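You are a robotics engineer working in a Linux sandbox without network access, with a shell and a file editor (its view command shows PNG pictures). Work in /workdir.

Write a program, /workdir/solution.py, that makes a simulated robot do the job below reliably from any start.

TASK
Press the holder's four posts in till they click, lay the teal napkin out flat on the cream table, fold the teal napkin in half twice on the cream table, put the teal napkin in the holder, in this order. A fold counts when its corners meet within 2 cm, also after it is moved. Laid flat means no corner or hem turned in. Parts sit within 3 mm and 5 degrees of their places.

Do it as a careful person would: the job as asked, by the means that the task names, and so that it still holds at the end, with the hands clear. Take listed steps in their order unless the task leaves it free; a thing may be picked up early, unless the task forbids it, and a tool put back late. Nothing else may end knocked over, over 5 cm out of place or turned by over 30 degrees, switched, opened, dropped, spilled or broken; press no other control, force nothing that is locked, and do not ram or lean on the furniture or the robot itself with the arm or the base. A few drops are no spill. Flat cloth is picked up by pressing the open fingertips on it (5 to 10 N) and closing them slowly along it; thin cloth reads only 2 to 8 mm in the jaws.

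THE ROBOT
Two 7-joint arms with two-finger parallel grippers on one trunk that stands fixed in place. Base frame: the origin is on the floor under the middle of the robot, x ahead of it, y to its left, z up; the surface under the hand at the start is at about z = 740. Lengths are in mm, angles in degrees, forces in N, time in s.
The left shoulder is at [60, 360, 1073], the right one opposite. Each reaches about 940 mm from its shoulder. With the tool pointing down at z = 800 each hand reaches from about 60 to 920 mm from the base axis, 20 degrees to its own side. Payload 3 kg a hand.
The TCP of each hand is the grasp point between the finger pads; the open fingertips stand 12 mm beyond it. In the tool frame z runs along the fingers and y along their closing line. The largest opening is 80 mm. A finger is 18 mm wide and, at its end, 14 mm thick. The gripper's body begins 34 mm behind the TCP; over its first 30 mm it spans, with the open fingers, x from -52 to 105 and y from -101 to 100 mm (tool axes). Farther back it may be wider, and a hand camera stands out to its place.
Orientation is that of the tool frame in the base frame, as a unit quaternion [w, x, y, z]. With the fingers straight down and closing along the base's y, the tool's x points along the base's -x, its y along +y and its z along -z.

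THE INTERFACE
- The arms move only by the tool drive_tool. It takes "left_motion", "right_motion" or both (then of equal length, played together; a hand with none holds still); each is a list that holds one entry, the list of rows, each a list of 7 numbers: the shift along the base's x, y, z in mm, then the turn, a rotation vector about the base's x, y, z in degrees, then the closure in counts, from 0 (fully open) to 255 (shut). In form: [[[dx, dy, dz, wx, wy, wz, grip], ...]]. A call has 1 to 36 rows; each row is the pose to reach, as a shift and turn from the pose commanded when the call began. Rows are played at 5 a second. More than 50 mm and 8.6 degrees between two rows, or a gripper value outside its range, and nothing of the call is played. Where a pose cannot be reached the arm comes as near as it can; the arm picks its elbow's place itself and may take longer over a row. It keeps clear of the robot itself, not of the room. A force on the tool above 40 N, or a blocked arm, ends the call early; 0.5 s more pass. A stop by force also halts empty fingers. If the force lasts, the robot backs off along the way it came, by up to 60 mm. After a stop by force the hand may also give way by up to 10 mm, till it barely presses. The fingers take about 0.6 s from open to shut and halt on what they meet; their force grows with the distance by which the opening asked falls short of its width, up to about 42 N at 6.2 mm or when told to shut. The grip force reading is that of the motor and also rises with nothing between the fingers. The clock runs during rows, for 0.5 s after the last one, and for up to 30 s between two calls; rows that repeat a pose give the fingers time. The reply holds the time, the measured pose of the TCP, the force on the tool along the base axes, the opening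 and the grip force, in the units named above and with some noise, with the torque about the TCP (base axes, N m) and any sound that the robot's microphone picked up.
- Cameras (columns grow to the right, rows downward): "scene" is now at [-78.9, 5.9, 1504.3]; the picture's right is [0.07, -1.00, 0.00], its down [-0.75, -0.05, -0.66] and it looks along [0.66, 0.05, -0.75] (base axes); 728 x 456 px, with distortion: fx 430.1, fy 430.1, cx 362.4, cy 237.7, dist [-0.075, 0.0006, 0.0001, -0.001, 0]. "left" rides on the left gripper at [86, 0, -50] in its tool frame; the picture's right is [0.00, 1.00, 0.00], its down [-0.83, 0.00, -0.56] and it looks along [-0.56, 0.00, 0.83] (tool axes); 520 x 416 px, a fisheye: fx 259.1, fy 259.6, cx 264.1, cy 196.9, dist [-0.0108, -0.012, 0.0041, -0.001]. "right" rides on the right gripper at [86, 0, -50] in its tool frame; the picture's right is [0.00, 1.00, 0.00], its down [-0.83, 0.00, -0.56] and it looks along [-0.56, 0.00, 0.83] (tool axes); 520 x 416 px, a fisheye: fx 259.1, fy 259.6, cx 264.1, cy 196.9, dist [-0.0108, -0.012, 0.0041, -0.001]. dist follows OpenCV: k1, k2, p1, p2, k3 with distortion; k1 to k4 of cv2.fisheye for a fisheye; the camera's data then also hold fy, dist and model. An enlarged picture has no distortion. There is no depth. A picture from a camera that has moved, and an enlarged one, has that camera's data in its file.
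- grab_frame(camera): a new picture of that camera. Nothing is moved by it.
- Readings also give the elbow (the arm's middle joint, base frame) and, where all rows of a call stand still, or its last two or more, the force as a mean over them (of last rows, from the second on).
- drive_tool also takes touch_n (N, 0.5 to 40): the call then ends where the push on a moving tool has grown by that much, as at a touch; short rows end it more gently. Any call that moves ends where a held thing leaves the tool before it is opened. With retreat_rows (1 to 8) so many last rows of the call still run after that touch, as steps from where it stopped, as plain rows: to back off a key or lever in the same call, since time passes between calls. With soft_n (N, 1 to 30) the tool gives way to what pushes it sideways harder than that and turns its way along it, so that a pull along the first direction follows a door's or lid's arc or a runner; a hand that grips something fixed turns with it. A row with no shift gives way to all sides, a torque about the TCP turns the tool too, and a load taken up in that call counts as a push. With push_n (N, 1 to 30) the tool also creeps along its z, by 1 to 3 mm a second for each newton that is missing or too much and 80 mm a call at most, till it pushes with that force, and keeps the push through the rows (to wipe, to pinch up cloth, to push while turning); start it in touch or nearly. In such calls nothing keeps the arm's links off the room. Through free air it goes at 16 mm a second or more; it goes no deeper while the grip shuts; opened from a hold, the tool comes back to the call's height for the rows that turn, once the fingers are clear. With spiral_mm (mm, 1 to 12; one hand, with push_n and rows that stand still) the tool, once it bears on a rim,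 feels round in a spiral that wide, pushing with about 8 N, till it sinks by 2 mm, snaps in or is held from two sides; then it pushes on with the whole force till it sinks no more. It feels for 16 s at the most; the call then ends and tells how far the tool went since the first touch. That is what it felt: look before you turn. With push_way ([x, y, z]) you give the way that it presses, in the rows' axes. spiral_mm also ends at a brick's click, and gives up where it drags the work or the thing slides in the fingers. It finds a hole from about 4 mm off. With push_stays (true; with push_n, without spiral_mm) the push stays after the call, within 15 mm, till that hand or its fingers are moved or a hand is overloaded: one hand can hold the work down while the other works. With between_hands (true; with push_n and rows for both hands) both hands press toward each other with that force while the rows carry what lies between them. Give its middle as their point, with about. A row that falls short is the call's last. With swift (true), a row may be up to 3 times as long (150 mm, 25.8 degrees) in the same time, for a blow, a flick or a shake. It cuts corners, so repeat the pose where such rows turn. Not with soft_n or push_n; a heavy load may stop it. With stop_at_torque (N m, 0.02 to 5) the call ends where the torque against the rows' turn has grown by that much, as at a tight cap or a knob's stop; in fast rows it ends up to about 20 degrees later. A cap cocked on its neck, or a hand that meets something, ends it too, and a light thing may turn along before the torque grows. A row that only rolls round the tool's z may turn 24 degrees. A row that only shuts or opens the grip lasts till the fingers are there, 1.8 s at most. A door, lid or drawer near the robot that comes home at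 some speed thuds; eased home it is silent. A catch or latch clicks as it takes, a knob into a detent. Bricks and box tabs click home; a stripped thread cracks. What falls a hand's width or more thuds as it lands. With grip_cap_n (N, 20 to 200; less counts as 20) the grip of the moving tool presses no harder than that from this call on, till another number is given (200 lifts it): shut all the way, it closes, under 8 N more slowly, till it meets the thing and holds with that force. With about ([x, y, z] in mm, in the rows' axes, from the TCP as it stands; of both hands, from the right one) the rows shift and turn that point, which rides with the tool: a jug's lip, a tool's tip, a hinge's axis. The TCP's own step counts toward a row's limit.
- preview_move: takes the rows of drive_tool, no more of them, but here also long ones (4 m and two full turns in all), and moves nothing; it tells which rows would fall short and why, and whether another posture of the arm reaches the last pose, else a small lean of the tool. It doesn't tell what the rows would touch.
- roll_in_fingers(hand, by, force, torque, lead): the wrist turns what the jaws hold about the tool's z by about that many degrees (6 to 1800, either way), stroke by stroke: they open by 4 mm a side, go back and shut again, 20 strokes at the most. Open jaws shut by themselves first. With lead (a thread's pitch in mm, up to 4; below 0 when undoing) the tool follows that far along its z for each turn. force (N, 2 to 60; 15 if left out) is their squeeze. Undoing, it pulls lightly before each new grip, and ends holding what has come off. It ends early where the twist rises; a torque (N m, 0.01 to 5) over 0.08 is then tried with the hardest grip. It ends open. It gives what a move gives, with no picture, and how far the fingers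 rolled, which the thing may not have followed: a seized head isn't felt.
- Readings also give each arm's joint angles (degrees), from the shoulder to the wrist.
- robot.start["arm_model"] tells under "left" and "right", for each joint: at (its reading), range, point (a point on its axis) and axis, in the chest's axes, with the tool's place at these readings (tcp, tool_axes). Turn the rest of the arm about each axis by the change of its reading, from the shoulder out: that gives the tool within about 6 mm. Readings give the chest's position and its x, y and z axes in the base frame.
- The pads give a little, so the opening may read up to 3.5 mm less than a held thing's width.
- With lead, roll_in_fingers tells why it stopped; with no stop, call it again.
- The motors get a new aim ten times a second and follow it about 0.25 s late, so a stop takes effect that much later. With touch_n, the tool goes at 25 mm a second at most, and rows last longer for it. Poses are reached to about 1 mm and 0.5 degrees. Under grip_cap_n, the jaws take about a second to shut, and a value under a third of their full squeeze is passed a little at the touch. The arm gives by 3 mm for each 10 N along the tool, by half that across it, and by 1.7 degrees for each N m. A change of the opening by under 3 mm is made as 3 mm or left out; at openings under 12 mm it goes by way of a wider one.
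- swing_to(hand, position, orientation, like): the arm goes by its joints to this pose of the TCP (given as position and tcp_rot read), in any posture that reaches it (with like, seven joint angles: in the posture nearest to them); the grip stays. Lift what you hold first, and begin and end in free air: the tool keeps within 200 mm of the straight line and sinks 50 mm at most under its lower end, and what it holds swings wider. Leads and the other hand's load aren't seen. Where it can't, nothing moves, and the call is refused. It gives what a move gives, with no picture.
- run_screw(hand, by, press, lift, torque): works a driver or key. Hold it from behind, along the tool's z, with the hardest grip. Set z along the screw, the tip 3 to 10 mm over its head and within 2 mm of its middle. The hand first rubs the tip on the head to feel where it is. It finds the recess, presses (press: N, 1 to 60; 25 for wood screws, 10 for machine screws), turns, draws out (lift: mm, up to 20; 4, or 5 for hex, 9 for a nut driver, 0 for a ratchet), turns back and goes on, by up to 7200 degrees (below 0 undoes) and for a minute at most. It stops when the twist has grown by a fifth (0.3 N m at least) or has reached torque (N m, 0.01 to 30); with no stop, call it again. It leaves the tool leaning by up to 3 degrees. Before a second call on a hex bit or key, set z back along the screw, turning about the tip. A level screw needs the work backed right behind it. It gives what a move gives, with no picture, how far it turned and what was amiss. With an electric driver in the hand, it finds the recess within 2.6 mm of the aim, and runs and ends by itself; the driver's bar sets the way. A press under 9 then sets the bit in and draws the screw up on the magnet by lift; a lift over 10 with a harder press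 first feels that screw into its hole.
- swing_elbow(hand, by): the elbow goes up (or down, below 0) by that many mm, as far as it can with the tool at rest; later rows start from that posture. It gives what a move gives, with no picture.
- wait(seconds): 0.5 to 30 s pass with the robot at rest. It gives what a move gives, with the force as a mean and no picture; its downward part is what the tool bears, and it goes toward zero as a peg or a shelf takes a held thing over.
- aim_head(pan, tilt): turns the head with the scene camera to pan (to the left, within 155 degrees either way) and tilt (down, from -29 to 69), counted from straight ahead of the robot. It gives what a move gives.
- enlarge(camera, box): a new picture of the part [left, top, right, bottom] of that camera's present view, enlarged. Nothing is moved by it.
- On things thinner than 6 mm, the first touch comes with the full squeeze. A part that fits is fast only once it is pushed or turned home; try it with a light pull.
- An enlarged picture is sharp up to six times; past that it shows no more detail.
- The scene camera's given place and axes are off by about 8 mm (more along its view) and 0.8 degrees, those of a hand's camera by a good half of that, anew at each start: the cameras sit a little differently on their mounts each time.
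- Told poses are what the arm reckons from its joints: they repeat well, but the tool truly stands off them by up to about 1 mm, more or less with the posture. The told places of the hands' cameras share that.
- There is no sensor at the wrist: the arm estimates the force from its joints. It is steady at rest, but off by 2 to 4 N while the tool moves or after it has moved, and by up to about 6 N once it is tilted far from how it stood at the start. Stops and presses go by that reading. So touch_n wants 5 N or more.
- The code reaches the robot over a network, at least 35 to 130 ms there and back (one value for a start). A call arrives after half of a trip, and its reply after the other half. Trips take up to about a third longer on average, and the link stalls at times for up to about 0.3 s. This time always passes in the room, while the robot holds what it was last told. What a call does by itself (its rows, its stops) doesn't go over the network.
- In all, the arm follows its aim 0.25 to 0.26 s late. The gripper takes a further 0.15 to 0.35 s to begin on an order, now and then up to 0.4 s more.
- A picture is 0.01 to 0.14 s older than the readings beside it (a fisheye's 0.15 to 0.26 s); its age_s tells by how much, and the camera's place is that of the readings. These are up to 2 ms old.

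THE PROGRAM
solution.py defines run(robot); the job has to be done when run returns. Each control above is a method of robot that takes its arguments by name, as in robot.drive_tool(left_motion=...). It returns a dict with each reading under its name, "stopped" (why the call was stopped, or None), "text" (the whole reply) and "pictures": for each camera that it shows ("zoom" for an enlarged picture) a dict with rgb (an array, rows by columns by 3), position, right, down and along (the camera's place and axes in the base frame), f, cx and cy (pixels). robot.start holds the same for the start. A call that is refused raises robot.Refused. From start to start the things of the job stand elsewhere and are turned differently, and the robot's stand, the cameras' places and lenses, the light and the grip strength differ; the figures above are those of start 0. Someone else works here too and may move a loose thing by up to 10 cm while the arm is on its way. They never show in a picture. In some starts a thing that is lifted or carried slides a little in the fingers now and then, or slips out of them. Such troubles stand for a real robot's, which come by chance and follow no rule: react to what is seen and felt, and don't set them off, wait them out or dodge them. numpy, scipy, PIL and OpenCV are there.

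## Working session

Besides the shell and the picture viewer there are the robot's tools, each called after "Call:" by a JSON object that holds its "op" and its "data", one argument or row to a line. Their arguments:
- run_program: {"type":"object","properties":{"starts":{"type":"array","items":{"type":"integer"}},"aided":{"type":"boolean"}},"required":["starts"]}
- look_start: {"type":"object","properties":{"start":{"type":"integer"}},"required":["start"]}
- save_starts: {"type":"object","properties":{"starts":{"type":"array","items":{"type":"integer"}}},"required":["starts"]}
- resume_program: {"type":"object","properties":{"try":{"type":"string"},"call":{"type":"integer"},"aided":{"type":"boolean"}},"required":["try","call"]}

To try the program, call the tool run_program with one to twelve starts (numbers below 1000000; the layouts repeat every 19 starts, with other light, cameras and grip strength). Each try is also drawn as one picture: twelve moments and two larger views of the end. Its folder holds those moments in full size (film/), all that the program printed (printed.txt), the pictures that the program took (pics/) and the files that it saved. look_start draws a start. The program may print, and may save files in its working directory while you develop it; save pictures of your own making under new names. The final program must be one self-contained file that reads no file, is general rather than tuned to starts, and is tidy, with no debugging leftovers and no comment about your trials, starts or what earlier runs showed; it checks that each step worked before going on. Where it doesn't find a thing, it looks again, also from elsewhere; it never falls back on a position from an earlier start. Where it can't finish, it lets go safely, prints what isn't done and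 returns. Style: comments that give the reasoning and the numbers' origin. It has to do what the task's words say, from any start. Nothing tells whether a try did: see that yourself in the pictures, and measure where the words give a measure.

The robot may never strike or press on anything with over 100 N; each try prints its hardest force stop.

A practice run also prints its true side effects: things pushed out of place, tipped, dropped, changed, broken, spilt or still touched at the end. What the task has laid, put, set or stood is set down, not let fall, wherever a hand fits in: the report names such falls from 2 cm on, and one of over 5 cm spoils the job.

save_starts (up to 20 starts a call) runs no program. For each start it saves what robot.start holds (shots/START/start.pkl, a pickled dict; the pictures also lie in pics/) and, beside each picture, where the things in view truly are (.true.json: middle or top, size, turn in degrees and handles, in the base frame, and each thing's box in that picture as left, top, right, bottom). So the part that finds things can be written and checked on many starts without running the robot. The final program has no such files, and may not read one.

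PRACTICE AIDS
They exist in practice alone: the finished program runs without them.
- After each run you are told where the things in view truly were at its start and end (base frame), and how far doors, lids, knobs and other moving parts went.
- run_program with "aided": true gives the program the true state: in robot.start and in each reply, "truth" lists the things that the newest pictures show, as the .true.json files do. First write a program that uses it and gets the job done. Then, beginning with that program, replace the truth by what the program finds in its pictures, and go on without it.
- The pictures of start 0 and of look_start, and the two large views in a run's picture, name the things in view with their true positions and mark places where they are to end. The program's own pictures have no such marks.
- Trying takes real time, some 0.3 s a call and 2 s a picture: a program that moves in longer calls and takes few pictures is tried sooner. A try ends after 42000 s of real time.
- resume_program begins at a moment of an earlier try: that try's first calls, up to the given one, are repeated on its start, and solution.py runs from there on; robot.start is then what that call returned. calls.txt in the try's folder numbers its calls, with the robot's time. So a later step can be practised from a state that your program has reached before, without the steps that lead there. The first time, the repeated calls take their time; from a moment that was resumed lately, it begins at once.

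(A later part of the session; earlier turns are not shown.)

```bash
cd /workdir; cat src/g_napkin.py
```

```text
# ---- Steps 2 to 4: the napkin ----

WIDEST_HOLD = 340.0     # two corners of a hem are held about 310 apart
EDGE_LOOP = 50.0        # how much of the folded napkin is in the jaws when they hold its edge
SLANT = -60.0           # the way in which the first fold is laid; both arms still reach round it
TEAL_AREA = (NAPKIN - LINE) ** 2
POINTED = 28.5          # between the bluntness of an open corner and that of one turned in
NEAT, PASSABLE, ASKEW = 12.0, 17.0, 50.0
NEAREST_X = 310.0       # the hands fold up no closer to the trunk


class Napkin:
    """Lays the napkin flat, folds it twice and puts it in the holder."""

    def __init__(self, room):
        self.room, self.rig, self.hands = room, room.rig, Hands(room)
        self.near = room.table[0] - TABLE_SIZE[0] / 2
        self.laid = None    # where the hands last let go, and the way they were going
        self.chance = np.random.default_rng(0)

    @property
    def spot(self):
        """Where the napkin is folded: at 655 mm both wrists are well bent, if the far wall leaves room."""
        return np.array([min(655.0, self.room.table[0] + 35), max(80.0, self.room.table[1] + 30)])

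    def clear_lane(self):
        """Slides the holder to the table's right edge; the work is done between it and the block."""
        room = self.room
        room.slide_holder(np.array([self.spot[0] + 85, room.table[1] - TABLE_SIZE[1] / 2 + 142,
                                    90 * round(room.holder[2] / 90)]), 15.0, 8.0)
        room.refind_block()
        right = placed(rectangle(HOLDER_SIDE, HOLDER_SIDE), room.holder)[:, 1].max()
        left = placed(rectangle(*BLOCK_SIZE), room.block)[:, 1].min()
        room.lane = min(right + 280, max((right + left) / 2, left - 225))
        log("lane", round(self.room.lane), "near", round(self.near), "between", round(right), round(left)); dump_state(room)  # DEV

    def see(self, tag="", level=TABLE_Z + 2):
        """The napkin's outline from the head, which turns if it has to search."""
        room = self.room
        room.park()
        for aim in HEAD_AIMS:
            view, cream = room.look_from(aim), room.cream["scene"]
            rough = Outline(view, cream, room.table, level)
            if rough.found:
                low, high = rough.points.min(0) - 60, rough.points.max(0) + 60
                view = self.rig.enlarge(view, [(x, y, level) for x in (low[0], high[0]) for y in (low[1], high[1])])
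                outline = Outline(view, cream, room.table, level)
                if outline.found:
                    keep(room, tag, view); log("SEE", tag, outline.box.round(), round(outline.length), round(outline.width), "fill", round(outline.fill, 3), "cell", round(outline.least_cell, 2), "area", round(outline.area / 1000), "C", sum(t.true for t in outline.tips), told(self.rig), "t", round(self.rig.now["time_s"]))  # DEV
                    return outline
        raise Trouble("the napkin is not to be seen")

    def sight(self, outline, pinches, poses):
        """Hovers and returns each hand's (view, shift of the cloth from the outline); None if that fails."""
        if not self.hands.hover(pinches, poses):
            log("  hover failed", self.hands.poses())  # DEV
            return None
        sights = {}
        for hand, pinch in pinches.items():
            view = self.room.look(hand)
            shift, agreement = outline.shift_to(view, self.room.cream[hand], pinch.place)
            keep(self.room, "hover", view, hand); log("  shift", hand, shift, round(agreement, 2))  # DEV
            if agreement < 0.5:     # it has been moved; cloth that is in its place scores 0.8 and more
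                return None
            sights[hand] = view, shift
        return sights

    def lay_way(self, hold, end, angle, length, hang, way=1):
        """The way that lifts a cloth of that length, which hangs `hang` deep, and lays it down behind the hands.

        They stop at `end`. Where the reach allows, the hem first touches on a slope of 1 in 3, so it trails and
        cannot tuck under; from then on the hands go ahead faster than they sink, which draws the cloth straight.
        """
        ahead = way * heading(angle)
        for lead in (125, 90, 60, 35, 10):
            start = end - (length + lead) * ahead
            if start[0] > NEAREST_X and hold.poses(start, TOUCH_Z + hang + 35, angle):
                break
        marks = ((length + lead, hang + 5), (length - 25, hang - 50), (55, 32), (22, 9), (0, 8))
        return (hold.lift_way(start, TOUCH_Z + hang + 35, angle),
                [hold.poses(end - back * ahead, TOUCH_Z + z, angle) for back, z in marks])

    # -- laying it flat --

    def open_corner(self, place, out):
        """Brushes out the corner near that place; returns where it is, and whether it then ends in a point."""
        room, found = self.room, None
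        for brushed in (False, True):
            stroke = self.hands.stroke(place, out)
            if stroke is None:
                break
            hand, way = stroke
            room.park([OTHER[hand]])
            room.travel(hand, way[0].at_height(TRAVEL_Z), rest=1)
            view = room.look(hand)
            found = find_tip(view, room.cream[hand], place, out)
            keep(room, "corner", view, hand); log("  corner", hand, place.astype(int), found and (found[0].astype(int), found[1]), corner_truth(self.rig, view, place))  # DEV
            if found is None:
                break
            way, place = [pose.moved(at(found[0] - place, 0)) for pose in way], found[0]
            if not brushed and all(room.clear(hand, pose, 0.0) for pose in way):
                room.travel(hand, way[0].at_height(TRAVEL_Z))
                self.hands.brush(hand, way)
        return place, found is not None and found[1] < POINTED

    def trailed(self, place):
        """How far behind the hands a place lay when they last let go."""
        return 0.0 if self.laid is None else (self.laid[0] - place) @ self.laid[1]

    def lay_flat(self):
        """Takes the napkin up and lays it down till it lies flat, and returns its outline."""
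        tucks, by_hem = 0, False
        for _ in range(20):
            outline = self.see("s0")
            if outline.area > 0.72 * TEAL_AREA and outline.fill > 0.83:
                # Corners that were held by their tips may have turned under; a brush would set that crease.
                every = by_hem or outline.least_cell > 0.78 and outline.area > 0.96 * TEAL_AREA
                corners = [self.open_corner(tip.place, out) for tip, out in sorted(outline.corners(), key=lambda c: c[1][1])
                           if tip.opening < 135 and (every or self.trailed(tip.place) > 190)]
                blunt = [place for place, pointed in corners if not pointed]
                outline = self.see("s0b")
                # A hem turned in leaves its cells under 0.7; ridges left by the fingers take them to 0.72 at worst.
                if (len(corners) == 4 and not blunt and outline.least_cell > 0.7 and outline.fill > 0.935
                        and outline.area > 0.955 * TEAL_AREA):
                    log('FLAT')  # DEV
                    return outline
                for tip in outline.tips:
                    tip.blunt = any(dist(tip.place, place) < 45 for place in blunt)
                tucks += outline.area > 0.85 * TEAL_AREA and any(self.trailed(place) > 190 for place in blunt)
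                log(" blunt", [b.astype(int) for b in blunt], "tucks", tucks)  # DEV
            for _, pinches, angle, way in self.moves(outline):
                by_hem = any(next(iter(pinches.values())).sweep)
                # A corner that stays turned in after hanging free is creased under; face down, it can be brushed open.
                flip = tucks >= (1 if by_hem else 3)
                if self.spread(outline, pinches, angle, -way if flip else way):
                    log(" flipped" * flip)  # DEV
                    tucks, by_hem = (0, False) if flip else (tucks, by_hem)
                    break
            else:
                raise Trouble("no part of the napkin can be reached")
        raise Trouble("the napkin would not lie flat")

    def tip_worth(self, tip):
        """How likely a tip is one of the napkin's corners; they hang lowest, so they trail when it is laid down."""
        if tip.blunt:
            return 0.0
        return ((3.0 if tip.true else np.interp(tip.opening, (60, 100, 140), (1.6, 1.0, 0.2)))
                + np.interp(self.trailed(tip.place), (70, 220), (0, 2)))

    def pair_worth(self, outline, a, b):
        """How likely two tips are the ends of one hem; from those the napkin hangs flat."""
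        span, line = dist(a.place, b.place), unit(b.place - a.place)
        worth = self.tip_worth(a) + self.tip_worth(b) + np.interp(span, (150, 340, 390, 430), (0, 1.5, 1.5, -3))
        # Between opposite corners the outline is much longer than a hem.
        worth += np.interp(abs(wrap(a.along - b.along, outline.girth)), (400, 480), (0, -5))
        # A true corner's hems run off at 135 degrees to its way out.
        return worth + sum(np.interp(tip.out @ way, (-0.96, -0.86, -0.5, -0.2), (-2, 1.5, 1.5, 0))
                           for tip, way in ((a, line), (b, -line)) if tip.true)

    def tip_pinch(self, tip):
        """A blunt tip may be a corner that is turned in; the pinch keeps behind that, or it would set the crease."""
        depth = 48 if tip.blunt else 28 if tip.true else np.interp(tip.opening, (100, 115), (28, 48))
        return Pinch(tip.place - depth * tip.out, angle_of(tip.out) + 90, slack=60)

    def moves(self, outline):
        """(worth, pinches, angle, way) of the ways to take the napkin up and lay it down more open.

        An edge is drawn the way it faces, so the cloth doesn't turn over in the fingers.
        """
        moves = []
        for left, right in itertools.permutations(outline.tips, 2):
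            span, angle = dist(left.place, right.place), wrap(angle_of(left.place - right.place) - 90)
            pinches = {"left": self.tip_pinch(left), "right": self.tip_pinch(right)}
            # The arms need more room when one hand is behind the other, and most with the right one ahead.
            if dist(*(pinch.place for pinch in pinches.values())) < np.interp(angle, (-60, -30, 35, 60), (260, 165, 165, 210)):
                continue
            if -60 < angle < 100:
                worth = self.pair_worth(outline, left, right) - abs(angle) / 50
                way = 1 if ((left.place + right.place) / 2 - outline.middle) @ heading(angle) > 0 else -1
                moves.append((worth, pinches, 0, way))
                if (300 < span < 385 and outline.area > 0.63 * TEAL_AREA
                        and all(tip.opening < 122 and not tip.blunt for tip in (left, right))):
                    rakes = {hand: hem_pinch(tip.place, -way * heading(angle), -SIDE[hand] * heading(angle + 90))
                             for hand, tip in zip(HANDS, (left, right))}
                    moves.append((worth + 3, rakes, 0, way))
        for tip, hand, angle in itertools.product(outline.tips, HANDS, (-35, -15)):
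            moves.append((self.tip_worth(tip) - 1.5 - angle / 70, {hand: self.tip_pinch(tip)}, angle, 1))
        # Some chance keeps a move that achieved nothing from coming again and again.
        return sorted(moves, key=lambda move: -move[0] - 0.6 * self.chance.random())

    def spread(self, outline, pinches, angle, way):
        """Takes the napkin up by those pinches, draws it taut and lays it down; False if no way is found."""
        hands = self.hands
        size = (350.0, 320.0) if len(pinches) == 2 else (450.0, 420.0)
        end = np.array([max(780, self.near + 400) if way > 0 else max(400, self.near + 20), self.room.lane])
        end[1] += 200 * heading(angle)[1]

        def route(hold):
            lift = self.lay_way(hold, end, angle, *size, way)[0]
            hold.gap = hold.gap and max(hold.gap, 290.0 if any(pinches["left"].sweep) else WIDEST_HOLD)
            return lift + self.lay_way(hold, end, angle, *size, way)[1]

        poses = hands.plan(pinches, route)
        if poses is None:
            return False
        log(" move", "hem" if any(next(iter(pinches.values())).sweep) else "tips", way, {h: p.place.astype(int) for h, p in pinches.items()})  # DEV
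        sights = self.sight(outline, pinches, poses)
        if sights is None:
            return True
        poses = shifted(poses, {hand: shift for hand, (_, shift) in sights.items()})
        hands.pinch(poses)
        for hand, pose in poses.items():
            deeper = pose.moved(at(12 * unit(outline.middle - pose.p[:2]), 0))
            if not hands.holds(hand) and self.room.clear(hand, deeper, 56.0):
                hands.pinch({hand: deeper}, 56.0)
        if all(map(hands.holds, poses)):
            if hands.carry(route(Hold(hands.poses()))[:5], 200):
                hands.draw_taut(WIDEST_HOLD, 8.0)
            log("  hang", round(Hold(hands.poses()).gap), [self.rig.width(h) for h in poses], told(self.rig))  # DEV
            hands.carry(self.lay_way(Hold(hands.poses()), end, angle, *size, way)[1], 150)
            self.laid = end, way * heading(angle)
        hands.let_go()
        return True

    # -- folding --

    def take_edge(self, outline, facing, length, pinch_at, route):
        """Takes up the edge that faces about that way by its ends, if a route then leads on; True if both hands hold."""
        hands, (out, reach) = self.hands, outline.side(facing)
        along = {hand: SIDE[hand] * np.sign(out[0]) * left_of(-out) for hand in HANDS}
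        corners = {hand: outline.box[:2] + reach * out - length / 2 * along[hand] for hand in HANDS}
        pinches = {hand: pinch_at(corners[hand], -out, along[hand]) for hand in HANDS}
        poses = hands.plan(pinches, route)
        sights = poses and self.sight(outline, pinches, poses)
        if not sights:
            log("  no edge", poses, {h: hands.stances(h, p) for h, p in pinches.items()})  # DEV
            return False
        shifts = {}
        for hand, (view, shift) in sights.items():
            found = find_corner(view, self.room.cream[hand], corners[hand] + shift, -out, along[hand], 26.0)
            shifts[hand] = shift if found is None else found[0] - corners[hand]
            log("  end", hand, shift, found and found[0] - corners[hand], found and near_truth(self.rig, found[0], -out, along[hand]))  # DEV
        poses = shifted(poses, shifts)
        held = hands.pinch(poses)
        probe(hands, "held")  # DEV
        for hand in HANDS:
            if held and pinches[hand].step:     # a layer that was missed still lies where the edge was
                patch = level_grid(corners[hand] + shifts[hand], -out, along[hand], (4, 20), (8, 34))
                left_behind = teal_in(self.room.look(hand), self.room.cream[hand], patch).mean()
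                log("  left behind", hand, round(left_behind, 2))  # DEV
                held = left_behind < 0.3
        if not held:
            hands.shift(-18 * UP, speed=40)
            hands.let_go()
        return held

    def arc(self, hold, hem, ahead, foot):
        """The last quarter of a fold, up to 30 mm over the lower half, which lies `ahead` of its hem.

        The fingertips end `foot` short of that hem, and keep inside the circle that would draw the cloth taut.
        """
        marks = [[NAPKIN / 2, 4] + (NAPKIN / 2 - foot - slack) * heading(turn)
                 for turn, slack in ((102, 26), (119, 26), (135, 22), (151, 12), (164, 10))] + [(foot + 1, 30)]
        return [hold.poses(hem + s * ahead, TOUCH_Z + z, wrap(angle_of(ahead), 180)) for s, z in marks]

    def fold_over(self, way, hem, ahead, foot, spans):
        """Goes that way and on along the arc; True if the hands still hold at its end.

        The hands' cameras see where the lower half's corners have come to lie, and the arc is set by that.
        They are to end {hand: span} to each side of the middle between the hands.
        """
        hands, hold = self.hands, Hold(self.hands.poses())
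        for part, speed in ((slice(0, 3), 140), (slice(3, 4), 100)):
            if not hands.carry(way + self.arc(hold, hem, ahead, foot)[part], speed, rest=2):
                return False
            way, line, middles = [], np.sign(ahead[0]) * left_of(ahead), {}
            for hand in HANDS:
                view, out = self.room.look(hand), SIDE[hand] * line
                found = find_corner(view, self.room.cream[hand], hem + spans[hand] * out, ahead, -out, 50.0)
                keep(self.room, "arc", view, hand); log("  lying", hand, found and ((found[0] - spans[hand] * out - hem) @ np.array([ahead, line]).T, near_truth(self.rig, found[0], ahead, -out)))  # DEV
                if found is not None:
                    middles[hand] = found[0] - spans[hand] * out
            if len(middles) == 2:
                # The ends are a span apart along the line, so what they differ by square to it is the hem's turn.
                ahead = unit(ahead - line * ((middles["left"] - middles["right"]) @ ahead) / sum(spans.values()))
            hem = np.mean(list(middles.values()), 0) if middles else hem
        return hands.carry(self.arc(hold, hem, ahead, foot)[4:], 70)

    def fold_first(self, outline):
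        """Lifts the napkin by its near hem, lays its lower half down aslant, and comes back over that.

        Aslant, because the hands can't stand behind each other as close as the second fold would need.
        """
        hands, ahead, foot = self.hands, heading(SLANT), HEM_INSET + 3
        hem, hang = self.spot - NAPKIN / 4 * ahead, NAPKIN - HEM_INSET
        # The lower hem is drawn along the table for 100 mm before more of the cloth comes down, so it trails.
        # More than half is laid down; rolling that back keeps the upper half taut.
        marks = ((-140, hang + 8), (-50, hang - 28), (25, hang - 72), (NAPKIN / 2 + 38, hang - NAPKIN / 2 - 58))

        def run_up(hold):
            return [hold.poses(hem + s * ahead, TOUCH_Z + z, SLANT) for s, z in marks]

        def lift(hold):
            return hold.lift_way(hem + marks[0][0] * ahead, TOUCH_Z + hang + 35, SLANT)

        def route(hold):    # the cameras have to be on the side of the lower hem
            return max(map(abs, hold.yaws.values())) < 45 and lift(hold) + run_up(hold) + self.arc(hold, hem, ahead, foot)

        if self.take_edge(outline, 180, NAPKIN, hem_pinch, route):
            if hands.carry(lift(Hold(hands.poses())), 180):
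                hands.draw_taut(Hold(hands.poses()).gap + 40, 3.0)
                probe(hands, "hang")  # DEV
                if self.fold_over(run_up(Hold(hands.poses())), hem, ahead, foot, dict.fromkeys(HANDS, NAPKIN / 2)):
                    return hands.iron_out()
            hands.let_go()

    def fold_second(self, outline):
        """Draws the strip nearer by its near end, till the hands reach its far end, and lays the one on the other."""
        hands, ahead, foot = self.hands, outline.side(180)[0], EDGE_JAWS[2] - 6
        hem = outline.box[:2] - NAPKIN / 2 * ahead
        hem += max(0.0, dist(hem, SHOULDER["right"][:2]) - 760) * ahead

        def lift(hold):     # a strip held 185 mm up sags so that its end trails 245 mm behind
            return [hold.poses(hem + s * ahead, TOUCH_Z + z, wrap(angle_of(ahead), 180)) for s, z in ((245, 185), (228, 112))]

        if self.take_edge(outline, 180, NAPKIN / 2, functools.partial(edge_pinch, layers=2),
                          lambda hold: lift(hold) + self.arc(hold, hem, ahead, foot)):
            hold = Hold(hands.poses())
            hands.carry(lift(hold), 70)
            probe(hands, "drawn")  # DEV
            if self.fold_over([], hem, ahead, foot, {hand: hold.gap / 2 + EDGE_INSET[hand] for hand in HANDS}):
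                hands.shift(-16 * UP, speed=40)
                hands.press(3.0, HANDS)
                probe(hands, "down")  # DEV
            hands.let_go(1)

    def strip_misfit(self, outline):
        """About how far the corners are from meeting: each half sticks out by half of it."""
        return max(abs(outline.length - 367), 2 * abs(outline.width - 187), 400 * (0.955 - outline.fill))

    def square_misfit(self, outline):
        return max(2 * abs(outline.length - 190), 2 * abs(outline.width - 183), 400 * (0.955 - outline.fill))

    # -- into the holder --

    def fetch_holder(self, outline):
        """Slides the holder to where both hands reach it, just to the right of the folded napkin."""
        room = self.room
        room.slide_holder(np.array([580.0, outline.points[:, 1].min() - 155, 90 * round(room.holder[2] / 90)]), 10.0, 10.0)

    def load(self, outline):
        """Takes the folded napkin by its far edge, where the corners are, and lays it down between the posts."""
        hands, holder = self.hands, self.room.holder
        angle, hang = wrap(holder[2], 90), NAPKIN / 2 - EDGE_LOOP
        # The crease passes 15 mm over the posts; at the end the hands' bodies are just over them.
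        marks = ((-95, hang + 70), (-100, hang + 8), (-60, hang - 15), (-10, 75), (30, 36), (NAPKIN / 4 - EDGE_LOOP, 22))

        def route(hold):
            lay = [hold.poses(holder[:2] + s * heading(angle), HOLDER_Z + TIP + z, angle) for s, z in marks]
            high = HOLDER_Z + TIP + marks[0][1]
            over = hold.lift_way(holder[:2] + marks[0][0] * heading(angle), high, angle)
            return [poses and {h: pose.at_height(high) for h, pose in poses.items()} for poses in over] + lay[1:]

        if self.take_edge(outline, SLANT + 90, NAPKIN / 2, functools.partial(edge_pinch, layers=4), route):
            way = route(Hold(hands.poses()))
            if hands.carry(way[:5], 130, rest=4):
                probe(hands, "hang")  # DEV
                hands.carry(way[5:], 70)
            probe(hands, "down")  # DEV
            hands.let_go()

    def is_loaded(self, outline):
        own = (outline.points - self.room.holder[:2]) @ np.array([heading(self.room.holder[2]), heading(self.room.holder[2] + 90)]).T
        return np.abs(own).max() < 125 and outline.length < 205 and outline.width > 145 and outline.fill > 0.88

    def halve(self, outline, fold, misfit):
        """Makes a fold and checks it; returns the folded napkin's outline, or None if it has come out wrong."""
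        area = outline.area
        for _ in range(3):
            fold(outline)
            probe(self.hands, "after")  # DEV
            outline = self.see(fold.__name__)
            if outline.area < 0.92 * area:     # else it has not been got hold of
                break
        log(" misfit", round(misfit(outline)))  # DEV
        return outline if misfit(outline) < PASSABLE else None

    def put_in_holder(self, outline):
        """True once the folded napkin is seen to lie between the posts."""
        for _ in range(3):
            self.fetch_holder(outline)
            outline = self.see("fetched")
            if self.square_misfit(outline) > ASKEW:
                break
            self.load(outline)
            probe(self.hands, "after")  # DEV
            outline = self.see("loaded", HOLDER_Z + 6)
            if self.is_loaded(outline):
                return True
        return False

    def run(self):
        """Where a step has failed its check, it all begins again with laying the napkin flat."""
        for _ in range(5):
            self.clear_lane()
            outline = self.halve(self.lay_flat(), self.fold_first, self.strip_misfit)
            outline = outline and self.halve(outline, self.fold_second, self.square_misfit)
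            if outline and self.put_in_holder(outline):
                return
        raise Trouble("the napkin is not folded and in the holder")
```

```bash
cd /workdir; cat src/f_cloth.py; cat src/h_main.py
```

```text
# ---- Handling cloth ----

PINCH_JAWS = 44.0           # narrower jaws raise no ridge in a cloth this stiff
PINCH_PUSH = 7.0            # the task gives 5 to 10 N
HEM_INSET, HEM_FOOT = 4.0, 11.0     # a hem is held so far in from it, with so much beyond the outer finger
EDGE_INSET = {"left": 27.0, "right": 17.0}     # from an edge's ends; the corners are at the left one
EDGE_JAWS = {2: 52.0, 4: 66.0}      # by the number of layers; a shorter span would not buckle
LAYER = 0.67                # the cloth's thickness
HOLDING = 0.9               # one layer reads about 1.8 in the jaws, empty ones up to 0.7
TOUCH_Z = TABLE_Z + TIP     # the TCP with the fingertips on the table
OVER_POSTS = 835.0          # the TCP with the fingertips 10 mm over a post
# A brush, as (way out from a corner's tip, fingertips over the table): low to draw out a ruck,
# then higher to turn a standing flap of 16 mm over by its tip, and down on that flap.
BRUSH = ((-52, 4.5), (-26, 4.5), (-12, 9), (6, 9), (6, 1.5))


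class Pinch:
    """Where open jaws come down on the cloth, and the angle across which they close, give or take `slack`.

    The hand shifts by `sweep` as they close; at half the jaws' width one finger stands still and the other rakes.
    If that one is on the bare table, `step` is the thickness of the cloth under the first.
    """

    def __init__(self, place, angle, jaws=PINCH_JAWS, sweep=(0.0, 0.0), slack=0, step=0.0, tilts=(0, 6, -6, 12, -15, 22, -28)):
        self.place, self.angle, self.jaws, self.slack = np.array(place), angle, jaws, slack
        self.sweep, self.step, self.tilts = np.array(sweep), step, tilts

    def roll(self, opening):
        """The lean that keeps both fingertips down at that opening."""
        return math.degrees(self.step / (max(opening, 12.0) + FINGER[1])) * unit(self.sweep)


def hem_pinch(corner, inward, along):
    """Rakes a single corner along its hem, so that no more than a short foot is left beyond the fingers."""
    return Pinch(corner + HEM_INSET * inward + (PINCH_JAWS / 2 + HEM_FOOT) * along, angle_of(inward),
                 sweep=PINCH_JAWS / 2 * along)


def edge_pinch(corner, inward, along, layers):
    """Pushes the edge of several layers up against a finger that pins them; a pinch on top would take only one."""
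    jaws, inset = EDGE_JAWS[layers], EDGE_INSET["left" if along[1] < 0 else "right"]
    return Pinch(corner + (jaws / 2 - 6) * inward + inset * along, angle_of(along), jaws, jaws / 2 * inward,
                 step=LAYER * layers, tilts=range(-5, 21, 5))


class Hold:
    """The hands that hold the cloth, moving as one body; its angle is square to the line between them."""

    def __init__(self, poses, angle=0.0):
        places = [poses[hand].p[:2] for hand in HANDS if hand in poses]
        self.middle, self.gap = np.mean(places, 0), dist(places[0], places[-1])
        self.angle = wrap(angle_of(places[0] - places[-1]) - 90) if len(poses) == 2 else angle
        self.yaws = {hand: pose.yaw - self.angle for hand, pose in poses.items()}
        # Hands that stand close keep their lean along that line, which holds their wrists apart.
        self.splays = {hand: pose.lean @ heading(self.angle + 90) if 0 < self.gap < 220 else 0.0 for hand, pose in poses.items()}

    def poses(self, middle, z, angle):
        """The hands' poses there, leaning along that angle as little as their reach allows; or None."""
        ahead = heading(angle)
        places = {hand: middle + SIDE[hand] * self.gap / 2 * left_of(ahead) for hand in self.yaws}
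        # Where a wrist runs out of turn, it twists the cloth a little.
        yaws = {hand: np.clip(np.clip(yaw + angle, *(bearing(hand, places[hand]) + 0.99 * np.array(ROLL_RANGE[hand]))),
                              yaw + angle - 20, yaw + angle + 20) for hand, yaw in self.yaws.items()}
        for lean in (0, 8, -8, 16, -16, 24, -24, 32, 40, 48, 56):
            poses = {hand: Pose(at(places[hand], z), yaws[hand], lean * ahead + self.splays[hand] * left_of(ahead))
                     for hand in places}
            if all(reaches(hand, pose) for hand, pose in poses.items()):
                return poses
        return None

    def lift_way(self, middle, z, angle):
        """Up by 200 mm at the most, and on in an even turn to that place."""
        low = min(z, TOUCH_Z + 200)
        return [self.poses(self.middle + t * (middle - self.middle), low + t * (z - low),
                           self.angle + t * (angle - self.angle)) for t in np.linspace(0, 1, 5)]


def shifted(poses, shifts):
    """The hands' poses, each shifted level. Hands that stand close keep their gap, or the arms would dodge each other."""
    hold = Hold(poses)
    if 0 < hold.gap < 175:
        line = left_of(heading(hold.angle))
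        mean = np.mean([shift @ line for shift in shifts.values()])
        shifts = {hand: shift + (mean - shift @ line) * line for hand, shift in shifts.items()}
    return {hand: pose.moved(at(shifts[hand], 0)) for hand, pose in poses.items()}


class Hands:
    """Pinches, carries and lets go of the napkin."""

    def __init__(self, room):
        self.room, self.rig = room, room.rig
        self.pinches = {}
        self.raked = {}     # to which side of its heading each hand has raked: 1, -1, or 0 for a plain pinch

    # -- planning --

    @staticmethod
    def apart(poses):
        """Whether the hands' bodies keep 8 mm between them, and the wrists as much as the robot wants."""
        if len(poses) == 2 and dist(*(pose.p - 150 * pose.rot[:, 2] for pose in poses)) < 180:
            return False
        body = np.vstack([np.reshape(np.meshgrid(*map(np.linspace, low, high, (4, 9, 3))), (3, -1)).T
                          for low, high in HAND_BOXES])
        return all(np.linalg.norm(own - np.clip(own, low, high), axis=1).min() > 8
                   for own in ((one.p + body @ one.rot.T - other.p) @ other.rot for one, other in itertools.permutations(poses, 2))
                   for low, high in HAND_BOXES)

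    def stances(self, hand, pinch):
        """(cost, pose) of the best ways in which a hand can make that pinch."""
        out = []
        for turn in range(-pinch.slack, pinch.slack + 1, 30):
            for half in range(-2, 3):
                yaw = wrap(pinch.angle, 180) + turn + 180 * half
                poses = (tilted(at(pinch.place, self.room.level_at(pinch.place) + dip(tilt)), yaw, tilt)
                         for tilt in pinch.tilts)
                # With the wrist nearly straight the arm misjudges its push, by as much as 60 N.
                poses = (pose for pose in poses if self.room.clear(hand, pose, pinch.jaws) and wrist_bend(hand, pose) > 24)
                out += [(0.3 * abs(turn) + abs(pose.tilt) ** 1.1 + 0.1 * abs(yaw - bearing(hand, pinch.place)), pose)
                        for pose in itertools.islice(poses, 1 if pinch.slack else None)]
        return sorted(out, key=lambda option: option[0])[:7 if pinch.slack else None]

    def approach(self, poses):
        """The way to over those poses; the wrists do their turning while the hands are still far apart."""
        def between(hand, along, turned):
            start, end = self.rig.pose(hand), poses[hand].at_height(TRAVEL_Z + 30)
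            turn = start.blend(end, turned)
            return Pose(start.blend(end, along).p, turn.yaw, turn.lean)

        return [{hand: between(hand, *shares) for hand in poses} for shares in ((0.3, 0.5), (0.6, 1), (1, 1))]

    def plan(self, pinches, route):
        """The best poses for {hand: pinch} from which `route` finds the hold a clear way; or None."""
        options = itertools.product(*(self.stances(hand, pinch) for hand, pinch in pinches.items()))
        previews = 0
        for option in sorted(options, key=lambda option: sum(cost for cost, _ in option)):
            poses = {hand: pose for hand, (_, pose) in zip(pinches, option)}
            way = self.apart(list(poses.values())) and route(Hold(poses))
            if way and all(way) and all(self.room.clear(hand, pose, 0.0) for stop in way for hand, pose in stop.items()):
                if self.rig.can_follow(self.approach(poses) + [poses] + way):
                    return poses
                previews += 1
                if previews == 3:
                    break
        return None

    # -- moving --

    def holds(self, hand):
        return self.rig.width(hand) > HOLDING

    def poses(self, hands=None):
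        return {hand: self.rig.pose(hand) for hand in hands or self.pinches}

    def shift(self, by, hands=None, **options):
        return self.rig.go({hand: pose.moved(by) for hand, pose in self.poses(hands).items()}, **options)

    def hover(self, pinches, poses):
        """Takes the open hands to over their poses; False if they didn't get there."""
        self.pinches = pinches
        jaws = max(pinch.jaws for pinch in pinches.values())
        way = self.approach(poses)
        self.rig.follow({h: [stop[h] for stop in way] + [pose.at_height(TRAVEL_Z)] for h, pose in poses.items()},
                        speed=225, opening=jaws, rest=1)
        for hand in poses:
            self.room.mind_elbow(hand)
        return all(dist(self.rig.pose(h).p, pose.at_height(TRAVEL_Z).p) < 8 for h, pose in poses.items())

    def descend(self, poses, jaws=None):
        """Comes down to those poses; from a post's height on by touch, since things may have been moved."""
        self.rig.go({h: pose.at_height(max(min(self.rig.pose(h).p[2], OVER_POSTS), pose.p[2] + 20)) for h, pose in poses.items()},
                    speed=150, opening=jaws)
        self.rig.go(poses, speed=40, touch_n=12)

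    def press(self, force, hands):
        """Lets the hands creep down till they push with that force."""
        for _ in range(5):
            self.rig.play({h: [(self.rig.pose(h), self.rig.opening[h])] * 5 for h in hands}, push_n=force, push_way=STRAIGHT_DOWN)
            if min(self.rig.force(hand)[2] for hand in hands) > 0.7 * force:
                break

    def work_jaws(self, opening, shifts, push=0.0):
        """Takes the jaws evenly to an opening while each hand of {hand: shift} shifts level, with that push if any.

        A fingertip that moves on the bare table may judder, which reads as a push and ends the call; then it goes on.
        """
        starts, done = {hand: self.rig.opening[hand] for hand in shifts}, dict.fromkeys(shifts, 0.0)

        def row(hand, pose, t):
            gaps = [starts[hand] + share * (opening - starts[hand]) for share in (done[hand], t)]
            roll = self.pinches[hand].roll(min(gaps)) - self.pinches[hand].roll(gaps[0])
            return Pose(pose.p + at((t - done[hand]) * shifts[hand], 0), pose.yaw, pose.lean + roll), gaps[1]

        for _ in range(5):
            rows = max(2, round(10 * (1 - min(done.values()))))
            steps = {h: [row(h, pose, t) for t in [*np.linspace(done[h], 1, rows + 1)[1:], 1, 1]]
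                     for h, pose in self.poses(shifts).items()}
            if not self.rig.play(steps, **(dict(push_n=push, push_way=STRAIGHT_DOWN) if push else {}))["stopped"]:
                break
            for hand in shifts:
                done[hand] = np.clip((self.rig.width(hand) - starts[hand]) / (opening - starts[hand]), 0, 1)
                self.rig.opening[hand] = self.rig.width(hand) if self.rig.width(hand) > 12 else opening
            if push:
                self.press(push, shifts)

    def pinch(self, poses, jaws=None):
        """From above, presses the fingers on the cloth, closes them and lifts a little; True if all hold."""
        pinches = {hand: self.pinches[hand] for hand in poses}
        self.raked.update({h: round(unit(pinches[h].sweep) @ heading(pose.yaw + 90)) for h, pose in poses.items()})
        self.descend({h: Pose(pose.p + 10 * UP, pose.yaw, pose.lean + pinches[h].roll(pinches[h].jaws))
                      for h, pose in poses.items()}, jaws)
        l0 = [self.rig.pose(h).lean for h in poses]  # DEV
        self.press(PINCH_PUSH, poses)
        off = [np.r_[self.rig.pose(h).p[2] - poses[h].p[2], self.rig.pose(h).lean - l] for h, l in zip(poses, l0)]; f = [self.rig.force(h)[2] for h in poses]  # DEV
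        self.work_jaws(0.0, {h: pinch.sweep for h, pinch in pinches.items()}, PINCH_PUSH)
        self.rig.go({h: Pose(self.rig.pose(h).p + 20 * UP, pose.yaw, pose.lean) for h, pose in poses.items()}, speed=60)
        log("  pinch", *poses.values(), "off", *off, "F", np.array(f), "w", [self.rig.width(h) for h in poses], "t", self.rig.now["time_s"])  # DEV
        return all(map(self.holds, poses))

    def carry(self, way, speed, rest=1):
        """Takes the hands through a list of {hand: pose}; True if they get to its end and still hold.

        A call ends early where a hand loses its hold or an elbow has to dodge, so it goes on from there.
        """
        way = list(filter(None, way))
        for _ in range(4):
            way = [self.poses()] + way
            reply = self.rig.follow({h: [poses[h] for poses in way[1:]] for h in self.pinches}, speed, rest=rest)
            now = self.poses()
            if all(dist(now[h].p, way[-1][h].p) < 8 for h in now):
                return all(map(self.holds, now))
            log("  short", now, [l for l in reply["text"].splitlines() if "out of reach" in l])  # DEV
            if "blocked" in str(reply["stopped"]):
                self.rig.raise_elbow("left")
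            elif max(np.linalg.norm(self.rig.force(hand)) for hand in now) > 25:
                break
            detours = [sum(dist(a[h].p, now[h].p) + dist(now[h].p, b[h].p) - dist(a[h].p, b[h].p) for h in now)
                       for a, b in zip(way, way[1:])]
            way = way[int(np.argmin(detours)) + 1:]
        return False

    def draw_taut(self, most, ease):
        """Parts the hands slowly till the cloth pulls, and eases off, or till they are `most` apart."""
        hold = Hold(self.poses())

        def part(by, **options):
            way = at(left_of(heading(hold.angle)) * by / 2, 0)
            return self.rig.go({h: pose.moved(SIDE[h] * way) for h, pose in self.poses().items()}, **options)

        if len(self.pinches) == 2 and hold.gap < most and part(most - hold.gap, speed=14, touch_n=6)["stopped"]:
            f = [self.rig.force(h)[1] for h in HANDS]  # DEV
            part(-ease, speed=40)
            log("  taut", round(hold.gap), round(Hold(self.poses()).gap), np.array(f), np.array([self.rig.force(h)[1] for h in HANDS]))  # DEV

    def set_down(self):
        """Where a carry has ended early, takes the cloth down to the middle of the lane."""
        if any(self.holds(h) and pose.p[2] > self.room.level_at(pose.p) + TIP + 40 for h, pose in self.poses().items()):
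            hold = Hold(self.poses())
            log("  set down", self.poses())  # DEV
            high = max(TRAVEL_Z, *(pose.p[2] for pose in self.poses().values()))
            spot = np.array([self.room.table[0] - 20, self.room.lane])
            self.carry([hold.poses(hold.middle, high, hold.angle), hold.poses(spot - [60, 0], high, hold.angle / 2),
                        hold.poses(spot, OVER_POSTS, 0)], 120)
            if all(pose.p[2] < OVER_POSTS + 10 for pose in self.poses().values()):
                self.descend({h: pose.at_height(TOUCH_Z + 14) for h, pose in self.poses().items()})

    def rise(self):
        self.shift(40 * UP, speed=70)
        self.rig.go({h: pose.at_height(max(pose.p[2], TRAVEL_Z + 55)) for h, pose in self.poses().items()})

    def let_go(self, way=-1):
        """Opens the jaws and rises. After a rake the finger that stood still does so again; with `way` 1, the other."""
        self.set_down()
        jaws = min(FULL_OPEN, 14 + max(pinch.jaws for pinch in self.pinches.values()))
        self.work_jaws(jaws, {h: way * self.raked[h] * jaws / 2 * heading(pose.yaw + 90) for h, pose in self.poses().items()})
        if way > 0: probe(self, "open"); self.shift(2 * UP, speed=30); self.shift(at(45 * heading(Hold(self.poses()).angle), 0), speed=30)  # DEV
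        self.rise()

    def iron_out(self):
        """From 30 mm up, lays a held hem down and draws its corners out under the outer fingers.

        The hands come down inward, so the feet beyond the fingers trail and cannot tuck under.
        """
        line = left_of(heading(Hold(self.poses()).angle))
        self.rig.go({h: Pose(at(pose.p[:2] - SIDE[h] * 12 * line, TOUCH_Z + 6), pose.yaw, pose.lean)
                     for h, pose in self.poses().items()}, speed=40)
        self.press(4.0, HANDS)
        probe(self, "down")  # DEV
        jaws = PINCH_JAWS + HEM_FOOT + 3
        self.work_jaws(jaws, {h: SIDE[h] * (12 + jaws / 2) * line for h in HANDS}, 4.0)
        self.rise()

    def heap_aside(self, outline, avoid):
        """Lifts the napkin by a pinch near its middle, but off the places to avoid, and heaps it on open table."""
        spot = self.room.open_spot(130.0)

        def route(hold):
            return [hold.poses(place, TOUCH_Z + z, 0) for place, z in
                    ((hold.middle, 150), (hold.middle, 350), (spot - [50, 0], 350), (spot, 150), (spot + [40, 0], 25))]

        places = [place for place in Chart(outline.middle, 120.0, 20.0).grid(0)[..., :2].reshape(-1, 2)
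                  if outline.depth(place) > 20 and all(dist(place, other) > 45 for other in avoid)]
        for place, hand in itertools.product(sorted(places, key=lambda place: dist(place, outline.middle)), HANDS):
            pinches = {hand: Pinch(place, 0, 56.0, slack=90)}
            poses = self.plan(pinches, route)
            if poses:
                if self.hover(pinches, poses) and self.pinch(poses):
                    self.carry(route(Hold(self.poses())), 120)
                return self.let_go()

    def stroke(self, place, out):
        """(hand, poses) of a brush outward over a corner, begun with the camera over that corner; or None."""
        strokes = []
        for hand, tilt, turn in itertools.product(HANDS, (0, 12, -15, -28), range(-180, 181, 30)):
            way = [tilted(at(place + step * out, TABLE_Z + dip(tilt) + gap), bearing(hand, place) + turn, tilt)
                   for step, gap in BRUSH]
            if all(self.room.clear(hand, pose, 0.0) for pose in (way[0], way[-1])) and reaches(hand, way[0].at_height(TRAVEL_Z + 55)):
                cost = abs(tilt) + 15 * heading(way[0].yaw) @ out + 0.05 * abs(turn) - 10 * SIDE[hand] * out[1]
                strokes.append((cost, hand, way))
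        return min(strokes, key=lambda stroke: stroke[0])[1:] if strokes else None

    def brush(self, hand, way):
        """Makes that stroke with shut fingers, and rests on the corner, since a crease gives slowly."""
        self.descend({hand: way[0]}, 0.0)
        self.rig.follow({hand: way[1:]}, speed=25, rest=8, touch_n=12)
        self.shift(25 * UP, [hand], speed=80)
# ---- The job ----

def run(robot):
    room = Room(robot)
    left_to_do = ["posts pressed in", "napkin laid flat, folded twice and put in the holder"]
    try:
        if not (room.survey() or room.survey()):
            raise Trouble("the holder's holes could not be made out")
        Posts(room).run()
        left_to_do.pop(0)
        log("posts done", room.rig.now["time_s"])  # DEV
        Napkin(room).run()
        left_to_do.pop(0)
    except Trouble as trouble:
        print(f"Not done: {'; '.join(left_to_do)} ({trouble}).")
    if room.home is not None:
        room.slide_holder(room.home)
    room.park()
    Napkin(room).see("end", HOLDER_Z + 6)  # DEV
```

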